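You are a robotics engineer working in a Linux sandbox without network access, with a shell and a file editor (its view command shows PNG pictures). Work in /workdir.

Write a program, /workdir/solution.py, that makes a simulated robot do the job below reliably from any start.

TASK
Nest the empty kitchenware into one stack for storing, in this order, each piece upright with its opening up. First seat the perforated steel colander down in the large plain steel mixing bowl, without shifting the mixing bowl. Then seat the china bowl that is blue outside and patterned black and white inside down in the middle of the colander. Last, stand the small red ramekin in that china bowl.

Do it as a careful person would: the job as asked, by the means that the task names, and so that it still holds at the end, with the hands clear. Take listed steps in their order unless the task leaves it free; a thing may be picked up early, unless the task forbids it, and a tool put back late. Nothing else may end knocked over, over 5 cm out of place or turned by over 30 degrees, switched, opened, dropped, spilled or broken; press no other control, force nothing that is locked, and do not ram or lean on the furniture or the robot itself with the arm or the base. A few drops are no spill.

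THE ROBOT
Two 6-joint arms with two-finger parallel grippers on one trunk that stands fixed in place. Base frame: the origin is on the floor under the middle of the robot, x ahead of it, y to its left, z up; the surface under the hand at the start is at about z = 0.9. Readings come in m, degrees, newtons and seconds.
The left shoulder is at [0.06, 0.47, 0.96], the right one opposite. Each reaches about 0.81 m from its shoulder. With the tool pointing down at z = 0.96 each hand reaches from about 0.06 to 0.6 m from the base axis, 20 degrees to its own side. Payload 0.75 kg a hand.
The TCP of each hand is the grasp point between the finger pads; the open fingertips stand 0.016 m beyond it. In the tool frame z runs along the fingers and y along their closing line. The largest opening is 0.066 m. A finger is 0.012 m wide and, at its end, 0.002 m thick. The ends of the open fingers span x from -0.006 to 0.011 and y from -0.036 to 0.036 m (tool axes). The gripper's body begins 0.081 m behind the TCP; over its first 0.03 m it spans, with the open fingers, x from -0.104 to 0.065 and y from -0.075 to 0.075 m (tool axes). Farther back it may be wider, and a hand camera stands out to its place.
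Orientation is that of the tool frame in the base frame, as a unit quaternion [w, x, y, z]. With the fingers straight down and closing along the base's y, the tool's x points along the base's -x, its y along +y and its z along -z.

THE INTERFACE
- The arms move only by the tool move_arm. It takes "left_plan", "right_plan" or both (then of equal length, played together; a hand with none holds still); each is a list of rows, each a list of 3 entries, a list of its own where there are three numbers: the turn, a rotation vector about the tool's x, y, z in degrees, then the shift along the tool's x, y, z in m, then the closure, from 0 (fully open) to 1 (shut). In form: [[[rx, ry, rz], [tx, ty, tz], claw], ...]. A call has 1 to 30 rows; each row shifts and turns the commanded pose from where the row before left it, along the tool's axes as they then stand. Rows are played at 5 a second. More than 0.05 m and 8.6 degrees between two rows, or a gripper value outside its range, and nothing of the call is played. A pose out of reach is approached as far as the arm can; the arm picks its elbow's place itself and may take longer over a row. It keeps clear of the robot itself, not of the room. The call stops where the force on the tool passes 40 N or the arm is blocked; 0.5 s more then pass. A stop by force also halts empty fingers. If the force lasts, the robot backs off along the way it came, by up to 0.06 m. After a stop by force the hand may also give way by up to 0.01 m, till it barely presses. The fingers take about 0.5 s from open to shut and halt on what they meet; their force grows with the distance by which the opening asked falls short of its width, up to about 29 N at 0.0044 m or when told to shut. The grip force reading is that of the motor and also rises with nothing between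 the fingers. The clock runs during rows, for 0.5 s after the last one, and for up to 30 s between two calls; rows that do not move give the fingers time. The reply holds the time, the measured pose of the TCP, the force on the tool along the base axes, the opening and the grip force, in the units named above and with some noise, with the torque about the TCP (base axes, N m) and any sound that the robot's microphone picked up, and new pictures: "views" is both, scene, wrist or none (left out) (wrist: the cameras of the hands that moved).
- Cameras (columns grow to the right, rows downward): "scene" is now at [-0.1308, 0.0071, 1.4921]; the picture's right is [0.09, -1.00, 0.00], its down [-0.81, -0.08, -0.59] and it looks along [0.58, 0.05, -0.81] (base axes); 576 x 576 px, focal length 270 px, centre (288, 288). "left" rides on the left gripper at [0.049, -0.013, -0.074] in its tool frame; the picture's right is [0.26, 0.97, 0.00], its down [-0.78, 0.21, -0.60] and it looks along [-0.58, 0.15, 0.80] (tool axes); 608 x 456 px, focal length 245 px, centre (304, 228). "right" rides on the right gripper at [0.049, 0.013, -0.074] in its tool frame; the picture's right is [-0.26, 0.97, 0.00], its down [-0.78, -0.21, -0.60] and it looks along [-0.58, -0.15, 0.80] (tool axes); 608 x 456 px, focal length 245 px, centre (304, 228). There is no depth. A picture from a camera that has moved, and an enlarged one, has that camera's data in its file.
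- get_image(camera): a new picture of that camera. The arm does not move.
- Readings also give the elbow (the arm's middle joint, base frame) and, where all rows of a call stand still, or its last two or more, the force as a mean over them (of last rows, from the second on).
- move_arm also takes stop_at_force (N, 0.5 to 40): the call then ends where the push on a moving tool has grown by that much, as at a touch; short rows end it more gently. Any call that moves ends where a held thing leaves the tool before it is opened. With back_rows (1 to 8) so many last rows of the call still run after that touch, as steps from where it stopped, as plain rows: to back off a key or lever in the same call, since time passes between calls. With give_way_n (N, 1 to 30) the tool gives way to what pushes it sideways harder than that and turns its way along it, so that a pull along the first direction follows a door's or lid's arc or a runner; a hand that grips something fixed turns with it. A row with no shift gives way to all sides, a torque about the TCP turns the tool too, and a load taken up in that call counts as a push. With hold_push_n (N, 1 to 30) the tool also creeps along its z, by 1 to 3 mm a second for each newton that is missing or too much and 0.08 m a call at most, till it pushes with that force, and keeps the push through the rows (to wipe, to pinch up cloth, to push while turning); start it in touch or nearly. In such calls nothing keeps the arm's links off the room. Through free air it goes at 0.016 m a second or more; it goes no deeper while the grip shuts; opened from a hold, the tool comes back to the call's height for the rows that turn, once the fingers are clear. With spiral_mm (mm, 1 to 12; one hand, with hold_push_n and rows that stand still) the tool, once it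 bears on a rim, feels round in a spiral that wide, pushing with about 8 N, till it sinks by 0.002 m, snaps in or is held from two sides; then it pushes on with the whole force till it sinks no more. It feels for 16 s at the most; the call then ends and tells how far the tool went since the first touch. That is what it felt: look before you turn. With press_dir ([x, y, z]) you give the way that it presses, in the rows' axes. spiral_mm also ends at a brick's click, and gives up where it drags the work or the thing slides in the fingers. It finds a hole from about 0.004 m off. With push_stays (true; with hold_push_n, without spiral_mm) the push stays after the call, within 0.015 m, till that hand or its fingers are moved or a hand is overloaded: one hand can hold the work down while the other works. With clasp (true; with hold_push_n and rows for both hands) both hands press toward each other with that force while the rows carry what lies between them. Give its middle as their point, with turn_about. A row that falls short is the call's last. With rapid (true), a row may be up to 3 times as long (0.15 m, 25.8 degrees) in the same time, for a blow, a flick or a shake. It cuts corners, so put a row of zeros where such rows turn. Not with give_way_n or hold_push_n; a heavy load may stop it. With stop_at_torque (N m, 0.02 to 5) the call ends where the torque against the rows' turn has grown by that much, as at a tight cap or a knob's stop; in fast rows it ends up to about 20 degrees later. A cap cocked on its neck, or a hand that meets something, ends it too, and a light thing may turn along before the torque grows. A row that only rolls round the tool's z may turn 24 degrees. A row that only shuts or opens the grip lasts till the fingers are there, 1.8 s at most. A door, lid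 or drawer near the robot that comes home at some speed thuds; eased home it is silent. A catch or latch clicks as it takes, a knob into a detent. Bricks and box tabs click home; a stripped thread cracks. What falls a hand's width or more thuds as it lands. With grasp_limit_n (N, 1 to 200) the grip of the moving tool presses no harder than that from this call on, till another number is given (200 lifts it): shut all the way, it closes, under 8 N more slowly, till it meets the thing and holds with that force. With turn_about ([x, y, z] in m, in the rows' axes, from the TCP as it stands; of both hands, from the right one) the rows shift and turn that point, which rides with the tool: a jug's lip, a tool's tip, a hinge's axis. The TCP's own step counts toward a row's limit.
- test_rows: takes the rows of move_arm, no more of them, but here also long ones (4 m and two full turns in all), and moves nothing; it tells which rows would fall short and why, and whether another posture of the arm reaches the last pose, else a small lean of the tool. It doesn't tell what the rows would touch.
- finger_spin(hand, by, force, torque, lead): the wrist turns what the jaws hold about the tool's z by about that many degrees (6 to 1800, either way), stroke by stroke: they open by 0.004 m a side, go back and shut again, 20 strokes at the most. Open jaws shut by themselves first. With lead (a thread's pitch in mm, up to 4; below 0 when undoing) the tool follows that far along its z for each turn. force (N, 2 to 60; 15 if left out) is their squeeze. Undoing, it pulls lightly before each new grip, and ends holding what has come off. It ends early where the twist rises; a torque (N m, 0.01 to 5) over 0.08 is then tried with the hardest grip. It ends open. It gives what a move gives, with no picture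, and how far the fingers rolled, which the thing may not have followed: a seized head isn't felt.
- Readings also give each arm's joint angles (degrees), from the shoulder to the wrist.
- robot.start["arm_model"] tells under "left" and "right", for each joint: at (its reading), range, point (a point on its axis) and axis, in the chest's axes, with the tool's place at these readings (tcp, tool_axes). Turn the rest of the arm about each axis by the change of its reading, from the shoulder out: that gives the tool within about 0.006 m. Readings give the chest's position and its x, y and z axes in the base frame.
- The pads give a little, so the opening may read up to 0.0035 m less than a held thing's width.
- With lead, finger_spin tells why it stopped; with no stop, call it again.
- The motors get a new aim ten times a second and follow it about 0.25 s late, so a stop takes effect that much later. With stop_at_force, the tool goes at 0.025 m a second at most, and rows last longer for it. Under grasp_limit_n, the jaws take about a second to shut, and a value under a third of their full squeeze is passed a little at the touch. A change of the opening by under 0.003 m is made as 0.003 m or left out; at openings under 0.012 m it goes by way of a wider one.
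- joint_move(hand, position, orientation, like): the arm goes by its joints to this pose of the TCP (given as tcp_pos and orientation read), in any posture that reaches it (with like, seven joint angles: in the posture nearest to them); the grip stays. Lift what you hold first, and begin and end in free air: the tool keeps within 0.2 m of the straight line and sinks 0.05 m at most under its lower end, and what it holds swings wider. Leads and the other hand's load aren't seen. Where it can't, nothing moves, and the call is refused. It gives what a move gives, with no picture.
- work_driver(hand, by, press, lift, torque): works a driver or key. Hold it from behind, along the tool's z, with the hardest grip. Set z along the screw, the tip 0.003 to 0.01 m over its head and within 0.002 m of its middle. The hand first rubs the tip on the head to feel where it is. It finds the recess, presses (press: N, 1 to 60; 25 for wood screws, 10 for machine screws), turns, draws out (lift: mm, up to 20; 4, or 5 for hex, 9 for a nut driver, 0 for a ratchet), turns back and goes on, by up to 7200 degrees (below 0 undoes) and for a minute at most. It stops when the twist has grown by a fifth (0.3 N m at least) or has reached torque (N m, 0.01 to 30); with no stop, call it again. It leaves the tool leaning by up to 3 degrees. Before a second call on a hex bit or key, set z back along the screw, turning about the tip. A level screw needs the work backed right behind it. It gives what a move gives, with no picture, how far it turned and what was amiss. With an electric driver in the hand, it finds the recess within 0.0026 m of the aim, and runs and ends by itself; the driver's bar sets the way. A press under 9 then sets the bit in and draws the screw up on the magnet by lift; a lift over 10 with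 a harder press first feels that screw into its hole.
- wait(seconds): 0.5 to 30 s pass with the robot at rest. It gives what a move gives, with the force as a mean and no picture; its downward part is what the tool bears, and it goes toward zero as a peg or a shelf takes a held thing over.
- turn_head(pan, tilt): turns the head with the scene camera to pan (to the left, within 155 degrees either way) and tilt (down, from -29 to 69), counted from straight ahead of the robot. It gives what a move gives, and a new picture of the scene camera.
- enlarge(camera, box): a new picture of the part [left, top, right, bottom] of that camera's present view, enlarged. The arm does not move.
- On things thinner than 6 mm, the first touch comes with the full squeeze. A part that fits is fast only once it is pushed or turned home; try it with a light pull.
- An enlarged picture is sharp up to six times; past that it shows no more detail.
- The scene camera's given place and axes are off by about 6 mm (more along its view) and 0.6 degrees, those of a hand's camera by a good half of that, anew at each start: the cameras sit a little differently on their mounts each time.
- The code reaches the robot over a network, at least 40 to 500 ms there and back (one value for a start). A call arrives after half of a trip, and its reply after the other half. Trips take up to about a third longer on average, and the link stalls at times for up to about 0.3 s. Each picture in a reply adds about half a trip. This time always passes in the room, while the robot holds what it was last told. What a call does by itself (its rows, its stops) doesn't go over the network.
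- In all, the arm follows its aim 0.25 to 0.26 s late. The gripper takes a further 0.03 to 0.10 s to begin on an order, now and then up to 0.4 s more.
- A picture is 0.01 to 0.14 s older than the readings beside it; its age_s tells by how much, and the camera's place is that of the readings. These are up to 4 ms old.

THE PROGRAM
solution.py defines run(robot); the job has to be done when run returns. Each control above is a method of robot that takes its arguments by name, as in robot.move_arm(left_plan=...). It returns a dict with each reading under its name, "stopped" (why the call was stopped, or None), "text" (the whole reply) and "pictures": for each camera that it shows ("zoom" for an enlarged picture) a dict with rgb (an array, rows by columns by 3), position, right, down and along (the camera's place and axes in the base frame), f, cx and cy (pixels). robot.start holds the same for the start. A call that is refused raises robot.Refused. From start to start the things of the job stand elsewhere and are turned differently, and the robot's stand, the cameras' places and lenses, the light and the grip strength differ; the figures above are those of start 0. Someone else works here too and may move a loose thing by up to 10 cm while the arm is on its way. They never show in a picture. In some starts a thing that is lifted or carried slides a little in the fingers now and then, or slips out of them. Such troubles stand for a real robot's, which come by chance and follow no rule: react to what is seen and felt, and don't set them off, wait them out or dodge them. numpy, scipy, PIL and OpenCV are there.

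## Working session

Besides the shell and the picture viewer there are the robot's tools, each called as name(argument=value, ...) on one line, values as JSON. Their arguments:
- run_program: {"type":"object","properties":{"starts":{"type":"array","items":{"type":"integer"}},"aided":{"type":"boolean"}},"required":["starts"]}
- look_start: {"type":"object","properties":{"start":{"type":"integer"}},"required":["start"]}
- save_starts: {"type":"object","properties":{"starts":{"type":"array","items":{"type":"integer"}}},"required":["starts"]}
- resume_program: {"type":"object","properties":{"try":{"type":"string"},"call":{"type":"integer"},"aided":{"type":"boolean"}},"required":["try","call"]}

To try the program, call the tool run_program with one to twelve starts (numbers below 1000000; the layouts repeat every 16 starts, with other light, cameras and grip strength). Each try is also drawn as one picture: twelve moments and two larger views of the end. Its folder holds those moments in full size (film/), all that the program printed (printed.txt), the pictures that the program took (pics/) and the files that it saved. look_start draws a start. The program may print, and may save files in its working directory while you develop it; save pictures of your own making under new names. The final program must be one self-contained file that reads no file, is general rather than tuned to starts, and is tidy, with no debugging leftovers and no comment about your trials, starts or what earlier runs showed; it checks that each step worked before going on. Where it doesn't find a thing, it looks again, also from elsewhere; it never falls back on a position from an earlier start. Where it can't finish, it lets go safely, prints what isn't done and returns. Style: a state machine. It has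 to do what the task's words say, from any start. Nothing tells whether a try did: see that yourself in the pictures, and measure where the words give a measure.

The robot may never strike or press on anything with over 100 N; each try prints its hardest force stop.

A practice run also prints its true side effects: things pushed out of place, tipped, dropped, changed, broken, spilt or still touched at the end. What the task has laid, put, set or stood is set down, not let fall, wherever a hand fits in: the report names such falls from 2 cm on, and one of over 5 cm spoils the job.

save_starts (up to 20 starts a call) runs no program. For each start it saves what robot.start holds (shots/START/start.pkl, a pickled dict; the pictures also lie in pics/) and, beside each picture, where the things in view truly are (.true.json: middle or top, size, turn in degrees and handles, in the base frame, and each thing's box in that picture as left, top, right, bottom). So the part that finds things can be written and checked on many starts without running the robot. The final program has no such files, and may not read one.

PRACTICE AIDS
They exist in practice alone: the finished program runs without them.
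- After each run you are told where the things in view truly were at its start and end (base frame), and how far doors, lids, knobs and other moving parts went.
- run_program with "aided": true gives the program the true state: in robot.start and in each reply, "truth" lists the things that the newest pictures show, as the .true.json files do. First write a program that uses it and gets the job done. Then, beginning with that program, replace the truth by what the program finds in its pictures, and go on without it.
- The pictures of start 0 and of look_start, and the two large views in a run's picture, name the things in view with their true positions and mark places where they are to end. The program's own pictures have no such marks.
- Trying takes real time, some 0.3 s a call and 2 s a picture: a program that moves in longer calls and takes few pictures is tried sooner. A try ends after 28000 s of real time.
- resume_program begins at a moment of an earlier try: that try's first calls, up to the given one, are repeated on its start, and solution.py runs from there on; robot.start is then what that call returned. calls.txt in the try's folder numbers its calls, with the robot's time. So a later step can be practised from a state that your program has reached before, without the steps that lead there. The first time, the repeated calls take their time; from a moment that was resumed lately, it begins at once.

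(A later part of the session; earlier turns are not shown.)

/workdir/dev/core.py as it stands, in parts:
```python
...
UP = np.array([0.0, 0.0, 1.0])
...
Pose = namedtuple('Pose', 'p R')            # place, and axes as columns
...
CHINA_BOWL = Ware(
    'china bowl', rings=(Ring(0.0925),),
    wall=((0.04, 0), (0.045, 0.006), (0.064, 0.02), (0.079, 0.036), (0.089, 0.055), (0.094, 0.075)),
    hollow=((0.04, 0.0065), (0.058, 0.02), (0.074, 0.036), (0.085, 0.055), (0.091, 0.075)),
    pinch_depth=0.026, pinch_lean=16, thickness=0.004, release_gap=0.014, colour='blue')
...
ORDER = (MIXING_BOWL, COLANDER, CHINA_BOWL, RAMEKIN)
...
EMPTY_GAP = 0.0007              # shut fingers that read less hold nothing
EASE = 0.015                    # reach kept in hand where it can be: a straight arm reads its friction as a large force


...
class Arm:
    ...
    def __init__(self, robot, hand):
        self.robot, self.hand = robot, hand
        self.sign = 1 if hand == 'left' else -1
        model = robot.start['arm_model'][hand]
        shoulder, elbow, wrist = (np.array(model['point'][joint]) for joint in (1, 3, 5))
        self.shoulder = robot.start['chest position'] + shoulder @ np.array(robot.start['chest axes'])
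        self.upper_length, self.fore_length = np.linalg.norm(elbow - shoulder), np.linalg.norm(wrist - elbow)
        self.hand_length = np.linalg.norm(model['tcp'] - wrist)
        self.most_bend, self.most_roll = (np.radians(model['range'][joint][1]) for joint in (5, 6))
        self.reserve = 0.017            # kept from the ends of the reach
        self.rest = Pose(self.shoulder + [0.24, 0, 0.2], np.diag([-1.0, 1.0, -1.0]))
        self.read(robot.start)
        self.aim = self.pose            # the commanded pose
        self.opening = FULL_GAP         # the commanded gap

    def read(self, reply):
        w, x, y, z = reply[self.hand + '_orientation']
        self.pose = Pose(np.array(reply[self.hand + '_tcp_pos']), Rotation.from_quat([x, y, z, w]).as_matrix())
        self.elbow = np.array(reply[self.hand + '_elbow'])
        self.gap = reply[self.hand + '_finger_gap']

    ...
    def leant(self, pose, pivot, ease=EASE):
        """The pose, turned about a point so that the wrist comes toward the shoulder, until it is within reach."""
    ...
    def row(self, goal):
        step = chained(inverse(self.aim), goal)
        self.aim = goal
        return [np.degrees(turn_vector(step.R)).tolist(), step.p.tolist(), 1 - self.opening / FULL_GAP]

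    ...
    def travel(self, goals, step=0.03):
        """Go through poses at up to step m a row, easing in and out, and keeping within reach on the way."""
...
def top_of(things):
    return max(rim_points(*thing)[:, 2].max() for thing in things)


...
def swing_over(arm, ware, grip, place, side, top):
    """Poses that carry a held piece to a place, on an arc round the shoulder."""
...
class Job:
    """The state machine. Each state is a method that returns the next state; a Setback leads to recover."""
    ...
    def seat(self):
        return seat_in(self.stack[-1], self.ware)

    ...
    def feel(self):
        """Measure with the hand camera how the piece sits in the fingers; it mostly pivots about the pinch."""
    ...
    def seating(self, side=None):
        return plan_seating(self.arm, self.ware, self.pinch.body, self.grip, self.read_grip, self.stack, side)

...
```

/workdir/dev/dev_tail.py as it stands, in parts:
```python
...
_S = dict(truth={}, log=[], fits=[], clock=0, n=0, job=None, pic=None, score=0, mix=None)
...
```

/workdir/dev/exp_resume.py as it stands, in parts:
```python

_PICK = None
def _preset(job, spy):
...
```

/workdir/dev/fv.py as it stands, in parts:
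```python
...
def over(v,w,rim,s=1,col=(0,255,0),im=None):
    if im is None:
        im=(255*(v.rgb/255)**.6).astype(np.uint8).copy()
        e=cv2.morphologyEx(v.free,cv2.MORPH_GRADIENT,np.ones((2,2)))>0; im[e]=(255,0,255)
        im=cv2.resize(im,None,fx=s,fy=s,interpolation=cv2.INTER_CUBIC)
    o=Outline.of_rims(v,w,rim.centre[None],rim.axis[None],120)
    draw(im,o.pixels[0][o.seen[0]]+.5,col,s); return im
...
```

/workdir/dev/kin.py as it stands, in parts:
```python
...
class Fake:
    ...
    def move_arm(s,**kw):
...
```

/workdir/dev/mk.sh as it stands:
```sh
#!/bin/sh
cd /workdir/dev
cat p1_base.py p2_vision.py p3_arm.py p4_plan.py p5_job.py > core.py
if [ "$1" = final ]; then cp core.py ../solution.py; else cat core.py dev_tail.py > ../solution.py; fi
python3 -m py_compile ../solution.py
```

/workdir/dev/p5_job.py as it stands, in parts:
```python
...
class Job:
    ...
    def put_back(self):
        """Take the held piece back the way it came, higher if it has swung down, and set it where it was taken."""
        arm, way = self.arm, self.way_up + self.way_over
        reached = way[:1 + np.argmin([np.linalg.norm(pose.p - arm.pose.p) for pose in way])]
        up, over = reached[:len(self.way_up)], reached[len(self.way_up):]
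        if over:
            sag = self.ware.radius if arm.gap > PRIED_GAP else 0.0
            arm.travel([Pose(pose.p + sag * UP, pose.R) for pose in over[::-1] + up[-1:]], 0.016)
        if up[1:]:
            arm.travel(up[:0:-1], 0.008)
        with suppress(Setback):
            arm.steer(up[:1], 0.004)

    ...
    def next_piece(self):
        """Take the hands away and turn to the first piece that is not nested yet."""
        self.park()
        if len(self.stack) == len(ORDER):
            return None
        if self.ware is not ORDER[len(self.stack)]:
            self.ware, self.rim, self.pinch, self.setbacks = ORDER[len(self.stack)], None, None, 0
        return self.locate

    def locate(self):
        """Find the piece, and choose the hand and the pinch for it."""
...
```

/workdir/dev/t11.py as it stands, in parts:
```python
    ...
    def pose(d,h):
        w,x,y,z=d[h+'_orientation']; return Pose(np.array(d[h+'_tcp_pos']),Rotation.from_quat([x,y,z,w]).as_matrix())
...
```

```bash
cd /workdir/runs; head -42 020_start1001/dev.txt | cut -c1-190; cd ../dev; sed -e 's/^_PICK = None/_PICK = ([0.3396, -0.4375, 0.9688], [-0.11784321800146921, 3.0670248053540274, 0.44656377347925175])/' exp_resume.py > e_r2.py; cat > exp_pry.py <<'E'

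_carry = Job.carry
def _c(self):
    nxt = None
    if self.ware is CHINA_BOWL and not _S.get('pried'):
        _S['pried'] = True
        self.side = self.seating().side
        self.way_over = swing_over(self.arm, self.ware, self.read_grip, self.seat.centre, self.side, top_of(self.stack))
        self.arm.travel(self.way_over, 0.022)
        arm = self.arm; h = arm.hand + '_plan'
        for lim in (12, 11, 10, 9, 8, 7, 6):
            arm.read(self.robot.move_arm(**{h: [arm.row(arm.aim)] * 3}, grasp_limit_n=lim))
            if arm.gap > 0.013 or arm.gap < 0.001: break
        arm.read(self.robot.move_arm(**{h: [arm.row(arm.aim)] * 2}, grasp_limit_n=14))
        try: self.feel()
        except Setback: _S['restore'] = True; raise
        finally: pass
        self.robot.move_arm(**{h: [arm.row(arm.aim)]}, grasp_limit_n=200)
        return self.lower
    return _carry(self)
Job.carry = _c
_lg = Job.let_go
def _l(self):
    if _S.pop('restore', None):
        self.robot.move_arm(**{self.arm.hand + '_plan': [self.arm.row(self.arm.aim)]}, grasp_limit_n=200)
    _lg(self)
Job.let_go = _l
E
cat core.py dev_tail.py exp_pry.py > ../solution.py
```

```text
POSE [0.3396, -0.4375, 0.9688] [-0.11784321800146921, 3.0670248053540274, 0.44656377347925175] 0.0076
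   #2 fit col s s=0.73 move=[ 4.2 -0.8 -0.6] axis=[3.2 0.5] err=[ 0.7 -1.4 -0.5] true=[400.  -1. 974.] tilt 3
      plan_pinch right -87 [r 90 d 25 [16.  9.]] gap 0.046 cost 11.7
== lift china bowl t=82.0
   #3 r t=87.1 p=[ 345.5 -438.2 1143.3] lag=[ 0.4 -1.2 -5.8] F=21 gap=19.3 over=-24 
china bowl: it hangs askew in the fingers
== recover china bowl t=87.1
== put_back china bowl t=87.1
   #4 r t=91.8 p=[ 345.7 -438.9 1010. ] lag=[ 0.6 -1.9 -1.2] F=4 gap=5.2 over=-114 
   #5 r t=95.2 p=[ 344.  -440.3  973.4] lag=[ 5.  -4.7  3.4] F=25 gap=2.5 over=-178 
   #6 r t=97.1 p=[ 339.8 -435.2  969.9] lag=[ 0.8  0.4 -0.1] F=5 gap=13.7 over=-178 
   #7 r t=99.6 p=[ 337.6 -447.4 1001.3] lag=[ -0.1  -0.  -12.9] F=10 gap=13.7 over=-146 
   #8 r t=102.2 p=[ 340.  -447.4 1137.9] lag=[ 1.5 -0.4 -4.6] F=15 gap=13.7 over=-64 
   #9 r t=104.0 p=[ 305.4 -469.3 1150. ] lag=[  5.7   0.6 -10. ] F=8 gap=13.7 over=-43 
   #10 l t=107.2 p=[ 299.1  470.  1162.4] lag=[-0.6 -0.1  2.4] F=7 gap=65.9 over=-43 
== locate china bowl t=107.2
   #12 fit chi s s=0.29 FAIL move=[ 10.2 -12.4  22.7] axis=[-9.1 -0.7] err=[ 68.6 329.3  57.8] true=[ 346. -344.  937.] tilt 0
   #12 fit chi s s=0.47 FAIL move=[-7.4 29.9 21.9] axis=[-14.1   3.8] err=[ 54.4 368.6  57.7] true=[ 346. -344.  937.] tilt 0
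   #14 fit chi s s=0.96 move=[-3.1  3.   2. ] axis=[0.4 0.2] err=[0.6 1.9 2.5] true=[ 346. -344.  937.] tilt 0
      colour_match 0.72
      plan_pinch right -86 [r 90 d 25 [16.  9.]] gap 0.046 cost 11.7
== sight_stack china bowl t=110.4
   #16 fit col s s=0.73 move=[-0.1  0.1  0.1] axis=[3.2 0.5] err=[ 0.6 -1.3 -0.3] true=[400.  -1. 974.] tilt 3
   #17 l t=117.7 p=[ 235.8  227.2 1305.5] lag=[-2.3  1.6 -0.2] F=19 gap=65.9 over=-24 
   #18 fit col l s=0.81 move=[ 8.7  8.  -1.9] axis=[2.7 0.9] err=[ 9.9  6.4 -2.4] true=[400.  -1. 974.] tilt 3
   #19 fit col l s=0.84 move=[ 9.6  7.5 -1.6] axis=[3.5 0.7] err=[ 9.9  6.  -2. ] true=[400.  -1. 974.] tilt 3
== approach china bowl t=117.7
   #20 r t=121.4 p=[ 369.6 -450.7 1032. ] lag=[ 2.4  0.5 -0.3] F=7 gap=45.5 over=-95 
== close_in china bowl t=121.4
   #21 fit chi r s=1.00 move=[1.8 1.8 4.2] axis=[-2.5 -1.3] err=[6.1 3.4 4.7] true=[ 346. -344.  937.] tilt 0
   #22 r t=124.3 p=[ 357.4 -433.9  969.1] lag=[ 1.6 -0.6 -6. ] F=12 gap=45.5 over=-143 
   #23 r t=125.7 p=[ 356.8 -431.3  963.6] lag=[ 1.2 -1.3 -9.6] F=16 gap=45.5 over=-149 
== grasp china bowl t=125.7
   #24 r t=127.7 p=[ 356.7 -431.5  963.7] lag=[ 1.1 -1.5 -9.5] F=13 gap=8.1 over=-149 
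== lift china bowl t=127.7
   #25 r t=131.5 p=[ 358.7 -434.8 1148.4] lag=[ 0.7 -4.  -4.9] F=23 gap=7.7 over=-20 
   #26 fit chi r s=0.88 move=[ 1.5  3.8 -7.7] axis=[-1.3  5.2] err=[2.6 2.  3.3] true=[ 353. -347. 1110.] tilt 8
== carry china bowl t=131.5
      plan_seating side 0 tip 11 foot [ 0.   0.  12.9] now [ -41.8 -346.   124.8] grip [r 93 d 25 [21. 11.]] read [r 93 d 21 [21. 11.]]
   #27 r t=136.7 p=[ 347.2  -82.2 1144.5] lag=[ 3.2 -4.4 -8.2] F=28 gap=7.7 over=-29 
   #28 fit chi r s=0.82 move=[ 3.9  0.  -9. ] axis=[ 4.5 -0.6] err=[0.6 0.7 6.4] true=[ 399.  -10. 1107.] tilt 7
== lower china bowl t=136.7
```

run_program(starts=[1000,1001,110], aided=true)

```text
start 1000: the program ran to its end; ended at 256 s after 168 calls; force stops 0; side effects: none; picture: runs/021_start1000/film.png
truly, at the start (base frame, m): colander middle [0.41, 0.23, 0.962], turned -90.0 degrees; steel mixing bowl middle [0.4, -0.05, 0.962], turned -90.0 degrees; serving bowl middle [0.39, -0.369, 0.937], turned 27.0 degrees; ramekin middle [0.644, -0.27, 0.923], turned 148.0 degrees; hot plate knob middle [0.57, 0.437, 0.942], turned to -90.0 degrees (shut -90.0, open 90.0); tea towel middle [0.365, 0.761, 0.903], its own corners [[0.265, 0.634, 0.901], [0.271, 0.634, 0.903], [0.27, 0.642, 0.904], [0.267, 0.645, 0.907]], 26% lying open; blender pulse button middle [0.603, -0.08, 0.949], slid to -0.0 (shut 0.0, open 0.003); blender lid middle [0.695, -0.049, 1.248], turned 89.0 degrees; clear filler cap middle [0.695, -0.048, 1.245], turned 89.0 degrees; left table drawer middle [0.449, 0.54, 0.765], slid to 0.0 (shut 0.0, open 0.34); blender jar middle [0.695, -0.061, 1.138], turned 89.0 degrees; blender speed dial middle [0.599, -0.034, 0.948], turned to -60.0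 degrees (shut -60.0, open 60.0); saucepan middle [0.664, 0.548, 1.032], turned 142.0 degrees
truly, at the end (base frame, m): colander middle [0.401, -0.05, 0.974], turned -81.0 degrees; steel mixing bowl middle [0.4, -0.05, 0.962], turned -90.0 degrees; serving bowl middle [0.404, -0.047, 0.971], turned 6.0 degrees; ramekin middle [0.404, -0.047, 0.962], turned -169.0 degrees; pork rind middle [0.555, -0.525, 0.946], turned -72.0 degrees; pork rind middle [0.581, -0.526, 0.957], turned -104.0 degrees; hot plate knob middle [0.57, 0.437, 0.942], turned to -90.0 degrees (shut -90.0, open 90.0); pork rind middle [0.581, -0.535, 0.939], turned -68.0 degrees; pork rind middle [0.586, -0.48, 0.934], turned -150.0 degrees; pork rind middle [0.608, -0.467, 0.948], turned -142.0 degrees; pork rind middle [0.604, -0.491, 0.945], turned -147.0 degrees; pork rind middle [0.587, -0.567, 0.931], turned -36.0 degrees; pork rind middle [0.604, -0.514, 0.933], turned -166.0 degrees; pork rind middle [0.6, -0.579, 0.95], turned -49.0 degrees; pork rind middle [0.621, -0.543, 0.958], turned 22.0 degrees; pork rind middle [0.619, -0.53, 0.941], turned 174.0 degrees
truly, parts that move: hot plate knob turns from -90 (shut) to 90 (open) degrees: -90 at the start, -90 to -90 on the way, -90 at the end; blender pulse button slides from 0 (shut) to 3 (open) mm: -0 at the start, -0 to -0 on the way, -0 at the end; left table drawer slides from 0 (shut) to 340 (open) mm: 0 at the start, 0 to 0 on the way, 0 at the end; blender speed dial turns from -60 (shut) to 60 (open) degrees: -60 at the start, -60 to -60 on the way, -60 at the end; middle table drawer slides from 0 (shut) to 340 (open) mm: 0 at the start, 0 to 0 on the way, 0 at the end; right table drawer slides from 0 (shut) to 340 (open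) mm: 0 at the start, 0 to 0 on the way, 0 at the end
china bowl: it is not where it was
china bowl: it hangs askew in the fingers
All pieces are nested.

start 1001: the program ran to its end; ended at 245 s after 143 calls; force stops 0; side effects: none; picture: runs/021_start1001/film.png
truly, at the start (base frame, m): colander middle [0.41, 0.28, 0.962], turned -90.0 degrees; steel mixing bowl middle [0.4, 0.0, 0.962], turned -90.0 degrees; serving bowl middle [0.331, -0.352, 0.937], turned -52.0 degrees; ramekin middle [0.652, -0.199, 0.923], turned 77.0 degrees; hot plate knob middle [0.57, 0.487, 0.942], turned to -90.0 degrees (shut -90.0, open 90.0); tea towel middle [0.365, 0.811, 0.903], its own corners [[0.265, 0.684, 0.901], [0.271, 0.684, 0.903], [0.27, 0.692, 0.904], [0.267, 0.695, 0.907]], 26% lying open; left table drawer middle [0.449, 0.59, 0.765], slid to 0.0 (shut 0.0, open 0.34); saucepan middle [0.664, 0.598, 1.032], turned 142.0 degrees
truly, at the end (base frame, m): colander middle [0.4, -0.001, 0.974], turned -82.0 degrees; steel mixing bowl middle [0.4, -0.001, 0.962], turned -90.0 degrees; serving bowl middle [0.403, 0.003, 0.971], turned -102.0 degrees; ramekin middle [0.402, 0.002, 0.962], turned 110.0 degrees; pork rind middle [0.581, -0.476, 0.957], turned -104.0 degrees; pork rind middle [0.581, -0.485, 0.939], turned -68.0 degrees; hot plate knob middle [0.57, 0.487, 0.942], turned to -90.0 degrees (shut -90.0, open 90.0); pork rind middle [0.587, -0.517, 0.931], turned -36.0 degrees; pork rind middle [0.6, -0.529, 0.95], turned -49.0 degrees; pork rind middle [0.604, -0.442, 0.945], turned -147.0 degrees; pork rind middle [0.621, -0.493, 0.958], turned 22.0 degrees; pork rind middle [0.613, -0.508, 0.941], turned -25.0 degrees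; pork rind middle [0.619, -0.48, 0.941], turned 174.0 degrees; large glass bowl middle [0.615, -0.475, 0.938], turned -90.0 degrees; pork rind middle [0.634, -0.528, 0.949], turned -23.0 degrees; pork rind middle [0.638, -0.454, 0.944], turned 141.0 degrees
truly, parts that move: hot plate knob turns from -90 (shut) to 90 (open) degrees: -90 at the start, -90 to -90 on the way, -90 at the end; left table drawer slides from 0 (shut) to 340 (open) mm: 0 at the start, 0 to 0 on the way, 0 at the end; blender speed dial turns from -60 (shut) to 60 (open) degrees: -60 at the start, -60 to -60 on the way, -60 at the end; blender pulse button slides from 0 (shut) to 3 (open) mm: -0 at the start, -0 to -0 on the way, -0 at the end; middle table drawer slides from 0 (shut) to 340 (open) mm: 0 at the start, 0 to 0 on the way, 0 at the end; right table drawer slides from 0 (shut) to 340 (open) mm: 0 at the start, 0 to 0 on the way, 0 at the end
china bowl: it hangs askew in the fingers
All pieces are nested.

start 110: the program ran to its end; ended at 428 s after 242 calls; force stops 2, the hardest at 40 N; side effects: ramekin was let fall 4 cm into its place; picture: runs/021_start110/film.png
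truly, at the start (base frame, m): colander middle [0.51, 0.28, 0.962], turned -90.0 degrees; steel mixing bowl middle [0.5, 0.0, 0.962], turned -90.0 degrees; serving bowl middle [0.444, -0.284, 0.937], turned 2.0 degrees; ramekin middle [0.647, -0.232, 0.923], turned -31.0 degrees; hot plate knob middle [0.67, 0.487, 0.942], turned to -90.0 degrees (shut -90.0, open 90.0); pork rind middle [0.681, -0.476, 0.957], turned -104.0 degrees; pork rind middle [0.681, -0.485, 0.939], turned -68.0 degrees
truly, at the end (base frame, m): colander middle [0.501, -0.001, 0.974], turned -88.0 degrees; steel mixing bowl middle [0.5, -0.001, 0.962], turned -90.0 degrees; serving bowl middle [0.505, 0.001, 0.971], turned -13.0 degrees; ramekin middle [0.506, 0.001, 0.962], turned -93.0 degrees; pork rind middle [0.681, -0.476, 0.957], turned -104.0 degrees; hot plate knob middle [0.67, 0.487, 0.942], turned to -90.0 degrees (shut -90.0, open 90.0); pork rind middle [0.681, -0.485, 0.939], turned -68.0 degrees
truly, parts that move: hot plate knob turns from -90 (shut) to 90 (open) degrees: -90 at the start, -90 to -90 on the way, -90 at the end; left table drawer slides from 0 (shut) to 340 (open) mm: 0 at the start, 0 to 0 on the way, 0 at the end; blender speed dial turns from -60 (shut) to 60 (open) degrees: -60 at the start, -60 to -60 on the way, -60 at the end; blender pulse button slides from 0 (shut) to 3 (open) mm: -0 at the start, -0 to -0 on the way, -0 at the end; middle table drawer slides from 0 (shut) to 340 (open) mm: 0 at the start, 0 to 0 on the way, 0 at the end; right table drawer slides from 0 (shut) to 340 (open) mm: 0 at the start, 0 to 0 on the way, 0 at the end
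 it was
china bowl: it is not in the fingers
china bowl: a move ended early: stopped in row 11 (right hand): the held thing left the tool; the commanded pose is now the measured one
china bowl: it hangs askew in the fingers
china bowl: a move ended early: stopped in row 8 (right hand): the force on the tool passed its limit at 40 N (the readings are from after the stop); the commanded pose is now the measured one
china bowl: a move ended early: stopped in row 3 (right hand): the force on the tool passed its limit at 40 N (the readings are from after the stop); the commanded pose is now the measured one
ramekin: a move ended early: stopped in row 9 (right hand): the held thing left the tool; the commanded pose is now the measured one
ramekin: a move ended early: stopped in row 11 (right hand): the held thing left the tool; the commanded pose is now the measured one
All pieces are nested.
```

```bash
cd /workdir/runs; awk '/== carry china/{c++} c>=1' 021_start110/dev.txt | grep -v 'colour_match\|fit col' | sed 's/(the readings.*//; s/; the commanded.*//' | cut -c1-175 | grep -v '^== \(approach\|close_in\|sight\|grasp\)' | head -150
```

```text
== carry china bowl t=254.2
      plan_seating side -30 tip 10 foot [ 0.  -0.  24.7] now [ -69.2 -445.8  113.3] grip [r 94 d 25 [17. 22.]] read [r 94 d 31 [17. 22.]]
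   #143 r t=260.6 p=[ 405.1  -26.7 1135.1] lag=[-3.2 -2.8 -0.7] F=15 gap=7.4 over=-17 
   #144 fit chi r s=0.84 move=[ 3.  -0.6  0.4] axis=[-11.2  -3. ] err=[ 4.6 -0.8 15.2] true=[ 492.    2. 1112.] tilt 9
== lower china bowl t=260.6
   #145 fit chi sl s=0.38 FAIL move=[  2.6   3.5 -10. ] axis=[-4.  -1.8] err=[ 1.2  0.6 11.1] true=[ 492.    3. 1112.] tilt 9
   #145 fit chi sl s=0.55 move=[  2.    4.2 -20.8] axis=[ 0.5 -7.3] err=[-2.3  4.9  0.5] true=[ 492.    3. 1112.] tilt 9
      plan_seating side -30 tip 12 foot [ 1.9  0.6 17.2] now [-11.7   6.5 123.1] grip [r 92 d 24 [14. 28.]] read [r 90 d 25 [24. 19.]]
   #147 r t=264.7 p=[ 423.3  -17.7 1072.6] lag=[-5.1  0.  -2.5] F=25 gap=7.4 over=-14 
   #148 fit chi sl s=0.58 move=[ 6.1  0.1 -2. ] axis=[ 4.7 -3.5] err=[ 3.1  6.  -1.6] true=[ 510.    6. 1040.] tilt 7
      plan_seating side -30 tip 12 foot [ 1.9  0.6 17.2] now [ 8.9  8.1 48.9] grip [r 98 d 22 [13. 28.]] read [r 96 d 23 [23. 20.]]
   #150 r t=267.9 p=[ 423.9  -18.9 1054.3] lag=[-3.6  0.6 -1.9] F=31 gap=7.4 over=-2 
   #151 fit chi sl s=0.68 move=[-1.2  0.7  4.5] axis=[9.5 1.5] err=[1.9 6.4 0.5] true=[ 507.    3. 1015.] tilt 9
      plan_seating side -30 tip 12 foot [ 1.9  0.6 21.9] now [ 1.6  2.2 21.7] grip [r 96 d 27 [14. 28.]] read [r 95 d 28 [24. 19.]]
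   #153 r t=271.0 p=[ 425.3  -19.  1045. ] lag=[-2.5 -0.2 -1. ] F=28 gap=7.4 over=-0 
   #154 fit chi sl s=0.52 move=[0.2 1.6 2.8] axis=[7.3 1.7] err=[4.  9.3 3.1] true=[ 508.    1. 1003.] tilt 11
      plan_seating side -30 tip 10 foot [ 3.8  1.2 22.3] now [ 4.2  2.4 11.6] grip [r 97 d 24 [11. 27.]] read [r 96 d 25 [21. 19.]]
   #156 r t=273.9 p=[ 424.7  -18.4 1039.1] lag=[-0.4  0.3 -1.3] F=11 gap=7.4 over=-3 
   #157 fit chi sl s=0.74 move=[-0.6 -1.9 -3.5] axis=[11.3  2.5] err=[ 1.5  6.  -0.3] true=[507.   1. 996.] tilt 11
      plan_seating side -30 tip 12 foot [ 1.9  0.6 19.5] now [-0.  -0.8  4.5] grip [r 96 d 25 [14. 27.]] read [r 95 d 26 [24. 19.]]
== release china bowl t=273.9
   #159 r t=277.1 p=[ 425.1  -16.9 1038.7] lag=[-0.   1.8 -1.7] F=18 gap=14.5 over=-3 
   #160 r t=279.5 p=[ 420.8  -31.9 1067.9] lag=[  0.7   3.1 -14.7] F=28 gap=14.5 over=-2 
   #161 r t=281.3 p=[ 419.1  -31.5 1127.2] lag=[  0.9   4.  -13.3] F=29 gap=14.5 over=-17 
   #162 r t=284.8 p=[ 307.3 -472.1 1155.2] lag=[ 7.2 -2.  -4.8] F=16 gap=14.5 over=-28 
== inspect china bowl t=284.8
   #163 fit chi sl s=0.85 move=[ 8.6  2.4 -1.3] axis=[4.2 0.7] err=[1.  6.5 0.3] true=[504.   1. 971.] tilt 3
   #165 l t=288.9 p=[ 296.3  470.9 1167.3] lag=[-3.8  1.   7.3] F=9 gap=66.0 over=-43 
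== locate ramekin t=288.9
   #167 fit ram s s=0.95 move=[-1.9  2.3  1.4] axis=[0.7 0.6] err=[0.8 9.1 1.4] true=[ 647. -232.  923.] tilt 0
      plan_pinch right 158 [r 42 d 17 [ 4. 27.]] gap 0.046 cost 59.1
   #170 l t=297.9 p=[ 304.6  211.9 1291.6] lag=[-6.7  3.5  3.3] F=23 gap=66.0 over=-19 
   #173 r t=304.8 p=[ 595.7 -233.2 1004.1] lag=[0.7 1.8 4.9] F=14 gap=46.6 over=-17 
   #174 fit ram r s=0.98 move=[ 1.4 -6.   0.6] axis=[-1.2 -0.7] err=[4.9 3.  0.6] true=[ 647. -232.  923.] tilt 0
   #175 r t=307.5 p=[ 608.3 -218.4  949.2] lag=[0.  2.7 3.9] F=22 gap=46.6 over=-20 
   #176 r t=309.0 p=[ 613.1 -215.7  945.8] lag=[2.2 3.1 6.6] F=7 gap=46.6 over=-21 
   #177 r t=311.0 p=[ 614.  -214.6  945.3] lag=[3.1 4.2 6.1] F=10 gap=6.2 over=-21 
== lift ramekin t=311.0
   #178 r t=313.7 p=[ 578.2 -225.8 1022.6] lag=[  54.6   25.7 -107.1] F=10 gap=0.0 over=-16 stopped in row 9 (right hand): the held thing left the tool
ramekin: a move ended early: stopped in row 9 (right hand): the held thing left the tool
== recover ramekin t=313.7
   #179 r t=315.7 p=[ 579.2 -225.2 1020.9] lag=[ 1.   0.6 -1.7] F=15 gap=18.0 over=-18 
   #180 r t=318.1 p=[ 572.4 -238.9 1036.2] lag=[  3.    3.3 -27.8] F=9 gap=18.0 over=-11 
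   #181 r t=320.0 p=[ 574.5 -239.7 1115.3] lag=[  7.    3.3 -24. ] F=15 gap=18.0 over=-18 
   #182 r t=324.8 p=[ 306.  -468.3 1153.7] lag=[ 5.9  1.8 -6.3] F=16 gap=18.0 over=-28 
   #183 l t=327.8 p=[ 294.3  473.  1165.5] lag=[-5.8  3.1  5.5] F=11 gap=66.0 over=-43 
== locate ramekin t=327.8
   #185 fit ram s s=0.04 FAIL move=[10.  -2.6 13.2] axis=[-1.4  0.4] err=[-97.4 231.6  53.6] true=[ 610. -227.  923.] tilt 0
   #185 fit ram s s=0.33 FAIL move=[-12.4 -47.8  36.3] axis=[-21.4 -11.8] err=[-111.7  191.3   78.8] true=[ 610. -227.  923.] tilt 0
   #187 fit ram s s=0.96 move=[1.7 1.7 1.3] axis=[0.8 0.5] err=[1.3 8.5 1.3] true=[ 610. -227.  923.] tilt 0
      plan_pinch right 179 [r 42 d 17 [ 4. 27.]] gap 0.046 cost 58.4
   #190 l t=338.5 p=[ 304.3  214.5 1293.2] lag=[-7.   6.2  4.9] F=22 gap=66.0 over=-19 
   #193 r t=344.8 p=[ 565.2 -250.6  996.5] lag=[-1.5 -0.5 -2.7] F=25 gap=46.0 over=-20 
   #194 fit ram r s=0.98 move=[ 0.2 -6.4 -1.7] axis=[-2.1 -0.7] err=[ 4.5  2.1 -1.6] true=[ 610. -227.  923.] tilt 0
   #195 r t=347.4 p=[ 574.2 -231.5  950.7] lag=[ 2.2 -0.4  1. ] F=7 gap=46.0 over=-34 
   #196 r t=349.0 p=[ 573.  -226.5  940.3] lag=[3.9 1.  1.3] F=4 gap=46.0 over=-38 
   #197 r t=351.1 p=[ 571.4 -226.4  937.4] lag=[ 2.3  1.1 -1.6] F=11 gap=6.8 over=-38 
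== lift ramekin t=351.1
   #198 r t=354.2 p=[ 542.4 -236.8 1039.5] lag=[ 43.7  21.9 -87.8] F=7 gap=0.0 over=-16 stopped in row 11 (right hand): the held thing left the tool
ramekin: a move ended early: stopped in row 11 (right hand): the held thing left the tool
== recover ramekin t=354.2
   #199 r t=356.2 p=[ 542.7 -236.6 1037.9] lag=[ 0.3  0.2 -1.6] F=11 gap=18.0 over=-17 
   #200 r t=358.6 p=[ 539.9 -253.1 1073.7] lag=[-0.7  1.7 -7.5] F=26 gap=18.0 over=-2 
   #201 r t=360.3 p=[ 543.  -252.9 1120.3] lag=[  5.3   3.2 -19.7] F=29 gap=18.0 over=-17 
   #202 r t=364.5 p=[ 303.6 -468.5 1154.5] lag=[ 3.5  1.6 -5.5] F=15 gap=18.0 over=-28 
   #203 l t=367.5 p=[ 293.   473.9 1163.8] lag=[-7.1  4.   3.8] F=11 gap=66.0 over=-43 
== locate ramekin t=367.5
   #205 fit ram s s=0.05 FAIL move=[12.6 -3.2 15.5] axis=[2.3 0.8] err=[ -7.3 226.9  55.9] true=[ 521. -223.  923.] tilt 0
   #205 fit ram s s=0.35 FAIL move=[-11.6  48.   30.5] axis=[-22.9   1.7] err=[-21.4 277.7  72.7] true=[ 521. -223.  923.] tilt 0
   #207 fit ram s s=0.96 move=[-2.2  1.   1.5] axis=[ 1.3 -0.3] err=[1.3 9.1 1.5] true=[ 521. -223.  923.] tilt 0
      plan_pinch right -141 [r 42 d 17 [ 4. 27.]] gap 0.046 cost 60.0
   #210 l t=378.0 p=[ 302.8  215.8 1294.8] lag=[-8.3  7.4  6.5] F=6 gap=66.0 over=-19 
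   #213 r t=383.3 p=[ 507.3 -268.2  995.5] lag=[-1.   0.3 -3.7] F=25 gap=46.0 over=-19 
   #214 fit ram r s=0.98 move=[-1.3 -5.3 -2.9] axis=[-1.7  1.4] err=[ 2.9  2.5 -2.9] true=[ 521. -223.  923.] tilt 0
   #215 r t=386.0 p=[ 495.5 -251.9  939.3] lag=[  0.7   0.5 -11.8] F=18 gap=46.0 over=-47 
   #216 r t=387.4 p=[ 492.8 -249.5  933.6] lag=[  1.3   0.1 -18.3] F=25 gap=46.0 over=-53 
   #217 r t=389.6 p=[ 492.4 -249.2  934.4] lag=[  0.9   0.4 -17.5] F=19 gap=5.9 over=-53 
== lift ramekin t=389.6
   #218 r t=393.6 p=[ 446.4 -274.7 1106.3] lag=[  6.    3.2 -19.7] F=21 gap=5.8 over=-16 
   #219 fit ram r s=0.94 move=[ 0.2 -1.9  2.7] axis=[-0.5 -4.1] err=[ 2.   5.1 -5.9] true=[ 476. -251. 1094.] tilt 5
== carry ramekin t=393.6
      plan_seating side -40 tip -12 foot [ 0.   0.  33.8] now [ -23.5 -251.8   93.9] grip [r 42 d 17 [ 1. 24.]] read [r 42 d 20 [ 1. 24.]]
   #220 r t=398.1 p=[ 456.4   -1.4 1120.9] lag=[-0.9 -0.2 -3.7] F=4 gap=5.8 over=-18 
   #221 fit ram r s=0.97 move=[-1.3 -2.3  2. ] axis=[-17.9 -21.4] err=[2.3 5.5 0.7] true=[ 499.    3. 1119.] tilt 27
== lower ramekin t=398.1
   #222 fit ram sl s=0.77 move=[ 1.9  3.  -5. ] axis=[-15.2 -21.3] err=[ 2.2  7.4 -1.2] true=[ 499.    3. 1118.] tilt 27
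      plan_seating side -40 tip -8 foot [ 0.   0.  28.8] now [  5.6  11.7 127.2] grip [r 42 d 19 [ 3. 24.]] read [r 42 d 18 [ 6. 24.]]
   #224 r t=402.1 p=[ 454.7   -0.4 1050.3] lag=[ 0.5 -0.6 -8.4] F=30 gap=5.0 over=-13 
   #225 fit ram sl s=0.83 move=[1.1 0.2 1.1] axis=[-14.3  -9.9] err=[ 2.3  6.4 -2.7] true=[ 499.    1. 1046.] tilt 18
      plan_seating side -40 tip -10 foot [ 0.   0.  32.6] now [ 5.2  4.  48.4] grip [r 43 d 19 [ 2. 22.]] read [r 43 d 18 [ 5. 21.]]
   #227 r t=405.5 p=[ 450.5    0.7 1025.5] lag=[-0.4 -0.3 -8.7] F=31 gap=5.0 over=-6 
   #228 fit ram sl s=0.70 move=[-0.2 -0.5  0.5] axis=[-15.   -5.9] err=[ 3.7  7.3 -3.2] true=[ 494.    0. 1020.] tilt 14
      plan_seating side -40 tip -14 foot [ 0.   0.  37.5] now [ 2.   2.3 16.8] grip [r 43 d 18 [-1. 20.]] read [r 43 d 17 [ 2. 20.]]
   #230 r t=408.5 p=[ 450.6    1.2 1017.2] lag=[ 1.1  0.5 -7.9] F=16 gap=5.0 over=-4 
   #231 fit ram sl s=0.75 move=[-0.8  0.2 -0.1] axis=[-15.   -2.1] err=[ 2.9  7.1 -2.7] true=[ 494.    0. 1011.] tilt 14
      plan_seating side -40 tip -13 foot [ 4.   0.5 31.7] now [-2.8  0.2 14. ] grip [r 43 d 18 [ 0. 21.]] read [r 43 d 17 [ 3. 21.]]
   #233 r t=411.4 p=[ 451.8    2.  1009.6] lag=[-1.6  1.3 -9. ] F=32 gap=5.0 over=-1 
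   #234 fit ram sl s=0.73 move=[0.9 0.1 0.3] axis=[-13.1  -2.4] err=[ 2.6  6.3 -3.3] true=[ 496.    2. 1003.] tilt 12
      plan_seating side -40 tip -13 foot [ 2.   0.3 34.6] now [0.1 1.7 2.4] grip [r 44 d 18 [ 0. 21.]] read [r 44 d 17 [ 3. 21.]]
== release ramekin t=411.4
   #236 r t=414.6 p=[ 452.6    2.5 1011.2] lag=[-0.8  1.8 -7.4] F=26 gap=18.1 over=-1 
   #237 r t=417.0 p=[ 444.4   -9.4 1029.2] lag=[ -0.    5.9 -30.9] F=9 gap=18.1 over=1 
   #238 r t=419.0 p=[ 443.9   -9.9 1114.7] lag=[  2.8   6.6 -23.8] F=31 gap=18.1 over=-17 
   #239 r t=423.2 p=[ 303.6 -468.7 1153.8] lag=[ 3.5  1.4 -6.2] F=16 gap=18.1 over=-28 
== inspect ramekin t=423.2
   #240 fit ram sl s=0.85 move=[ 6.   1.  -1.4] axis=[ 4.1 -0.1] err=[ 0.1  7.3 -0. ] true=[506.   1. 962.] tilt 3
   #242 l t=427.4 p=[ 293.8  474.3 1165.7] lag=[-6.3  4.4  5.7] F=10 gap=66.0 over=-43 
All pieces are nested.
 END mixing bowl [0.5, -0.001, 0.962] tilt 0 [0.9, 1.025]
 END colander [0.501, -0.001, 0.974] tilt 3 [0.905, 1.044]
 END china bowl [0.505, 0.001, 0.971] tilt 3 [0.927, 1.015]
 END ramekin [0.506, 0.001, 0.962] tilt 3 [0.936, 0.988]
```

```bash
cd /workdir/runs; grep -A16 'hangs askew' 021_start110/dev.txt | sed 's/(the readings.*//; s/; the commanded.*//' | cut -c1-150;  grep -B3 -A7 'hangs askew' 021_start1000/dev.txt 021_start1001/dev.txt | cut -d/ -f2 | cut -c9-150; cd ../dev; python3 t8.py | cut -d'|' -f3 | tail -16 | paste - -
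```

```text
china bowl: it hangs askew in the fingers
== recover china bowl t=189.3
== put_back china bowl t=189.3
   #114 r t=191.5 p=[ 422.5  -29.8 1186.2] lag=[  3.4 371.3 -49.9] F=11 gap=13.3 over=4 stopped in row 8 (right hand): the force on the tool passed it
china bowl: a move ended early: stopped in row 8 (right hand): the force on the tool passed its limit at 40 N 
== recover china bowl t=191.5
== put_back china bowl t=191.5
   #115 r t=193.2 p=[ 427.7  -25.2 1167.4] lag=[ 24.8 420.1 -66.8] F=2 gap=13.3 over=7 stopped in row 3 (right hand): the force on the tool passed its
china bowl: a move ended early: stopped in row 3 (right hand): the force on the tool passed its limit at 40 N 
== recover china bowl t=193.2
== put_back china bowl t=193.2
   #116 r t=199.9 p=[ 418.3 -435.5 1223. ] lag=[  9.5  -5.6 -11.8] F=26 gap=14.2 over=6 
   #117 r t=202.5 p=[ 351.3 -536.  1223.8] lag=[  6.5  -8.5 -11.9] F=22 gap=14.2 over=4 
   #118 r t=209.3 p=[ 423.8 -522.5 1029.8] lag=[ 2.9 -1.8 -2.3] F=5 gap=14.2 over=-16 
   #119 r t=211.8 p=[ 423.8 -520.4  995.5] lag=[ 2.9  0.3 -1.3] F=4 gap=11.8 over=-38 
   #120 r t=214.9 p=[ 422.9 -520.9  960.3] lag=[ 5.1 -0.1  1.1] F=8 gap=8.3 over=-65 
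   #121 r t=216.4 p=[ 422.8 -520.9  959.9] lag=[ 5.  -0.1  0.7] F=7 gap=8.2 over=-65 
   #79 r t=113.2 p=[ 338.  -134.4 1136. ] lag=[-1.1 -2.3 -3. ] F=13 gap=10.4 over=-70 
   #80 r t=114.5 p=[ 338.1 -134.3 1136.1] lag=[-1.  -2.2 -2.9] F=13 gap=15.0 over=-70 
   #81 r t=115.5 p=[ 338.2 -134.2 1136.2] lag=[-0.9 -2.1 -2.8] F=12 gap=15.4 over=-70 
china bowl: it hangs askew in the fingers
== recover china bowl t=115.5
== put_back china bowl t=115.5
   #82 r t=122.2 p=[ 366.8 -501.3 1224.2] lag=[ 8.6 -6.3 -8.8] F=19 gap=15.4 over=-1 
   #83 r t=123.8 p=[ 338.4 -550.  1225. ] lag=[ 7.2 -6.7 -7.9] F=21 gap=15.4 over=6 
   #84 r t=131.0 p=[ 330.3 -545.1 1000.9] lag=[-0.9 -1.8  0.9] F=5 gap=12.8 over=-143 
   #85 r t=132.6 p=[ 330.9 -545.2  996. ] lag=[-0.3 -1.9 -0. ] F=5 gap=12.2 over=-146 
   #86 r t=135.4 p=[ 332.7 -541.9  964.7] lag=[ 0.7 -1.7  2.5] F=12 gap=7.4 over=-170 

   #57 r t=92.5 p=[ 363.7  -87.5 1151.4] lag=[ 1. -2. -3.] F=16 gap=12.1 over=-16 
   #58 r t=93.9 p=[ 363.5  -87.3 1151.4] lag=[ 0.8 -1.8 -3. ] F=17 gap=13.1 over=-16 
   #59 r t=95.2 p=[ 363.6  -87.2 1151.4] lag=[ 0.9 -1.7 -3. ] F=14 gap=13.1 over=-16 
china bowl: it hangs askew in the fingers
== recover china bowl t=95.2
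== put_back china bowl t=95.2
   #60 r t=101.9 p=[ 351.3 -439.5 1242.6] lag=[ 9.5 -3.5 -7.5] F=23 gap=13.9 over=5 
   #61 r t=102.9 p=[ 351.2 -440.  1242.5] lag=[ 9.4 -4.  -7.6] F=21 gap=13.9 over=5 
   #62 r t=110.2 p=[ 343.3 -438.9 1017.8] lag=[ 1.5 -2.9 -1.1] F=11 gap=13.3 over=-107 
   #63 r t=111.6 p=[ 343.1 -438.7 1009.7] lag=[ 1.3 -2.7  2.6] F=3 gap=12.1 over=-114 
   #64 r t=115.2 p=[ 339.8 -437.3  967.6] lag=[-0.4 -2.8  5.3] F=13 gap=7.2 over=-150 
 r off -10 lean  4 skew  18 side -20 tip -2 dr  0 dz  1 top  1/22 4.2	 r off   0 lean  4 skew  -0 side   0 tip  0 dr  0 dz  0 top  1/ 0 4.2
 r off -20 lean 29 skew  18 side -40 tip -6 dr  0 dz 11 top 19/26 4.2	 r off   0 lean  4 skew  -0 side   0 tip  0 dr  0 dz  0 top  1/ 0 4.1
 r off -40 lean  4 skew  18 side -20 tip -2 dr  0 dz  1 top  1/21 4.3	 r off   0 lean  4 skew  -0 side   0 tip  0 dr  0 dz  0 top  1/18 4.2
 r off   0 lean 16 skew  -0 side   0 tip  0 dr  0 dz  0 top  3/ 0 4.1	 r off   0 lean 10 skew  -0 side   0 tip  0 dr  0 dz  0 top 25/ 0 4.1
 r off   0 lean 13 skew  -0 side   0 tip  0 dr  0 dz  0 top  1/ 9 4.1	 r off   0 lean 19 skew  -0 side   0 tip  0 dr  0 dz  0 top  9/18 4.2
 r off   0 lean 16 skew  -0 side   0 tip  0 dr  0 dz  0 top  4/ 0 4.1	 r off   0 lean  7 skew  -0 side   0 tip  0 dr  0 dz  0 top  1/18 4.1
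 r off -15 lean 19 skew   9 side -30 tip  0 dr  0 dz  0 top  9/22 4.1	 r off   0 lean  4 skew  -0 side   0 tip  0 dr  0 dz  0 top  1/18 4.1
 r off -40 lean  7 skew  18 side -40 tip -4 dr -2 dz  4 top  1/24 4.1	 r off   0 lean  4 skew  -0 side   0 tip  0 dr  0 dz  0 top  0/ 9 4.0
```

```bash
cd /workdir/dev; python3 - <<'E'
s=open('p5_job.py').read()
def rep(a,b):
    global s
    assert s.count(a)==1,(s.count(a),a)
    s=s.replace(a,b)
rep('''            arm.travel([Pose(pose.p + sag * UP, pose.R) for pose in over[::-1] + up[-1:]], 0.016)
''','''            back = [Pose(pose.p + sag * UP, pose.R) for pose in over[::-1] + up[-1:]]
            arm.travel([arm.leant(pose, pose.p) if sag else pose for pose in back], 0.016)
''')
rep('''            self.ware, self.rim, self.pinch, self.setbacks = ORDER[len(self.stack)], None, None, 0
''','''            self.ware, self.rim, self.pinch, self.setbacks = ORDER[len(self.stack)], None, None, 0
            for arm in self.arms:
                arm.reserve = RESERVE
''')
open('p5_job.py','w').write(s)
s=open('p3_arm.py').read()
rep('''        self.reserve = 0.017            # kept from the ends of the reach
''','''        self.reserve = RESERVE          # grows when a move near the end of the reach is stopped
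''')
rep('''EASE = 0.015                    # reach kept in hand where it can be: a straight arm reads its friction as a large force
''','''RESERVE = 0.017                 # kept from the ends of the reach: a straight arm reads its friction as a large force
EASE = 0.015                    # kept besides, where it can be
''')
open('p3_arm.py','w').write(s)
E
./mk.sh; awk 'length>120' core.py
```

```text
(no output)
```

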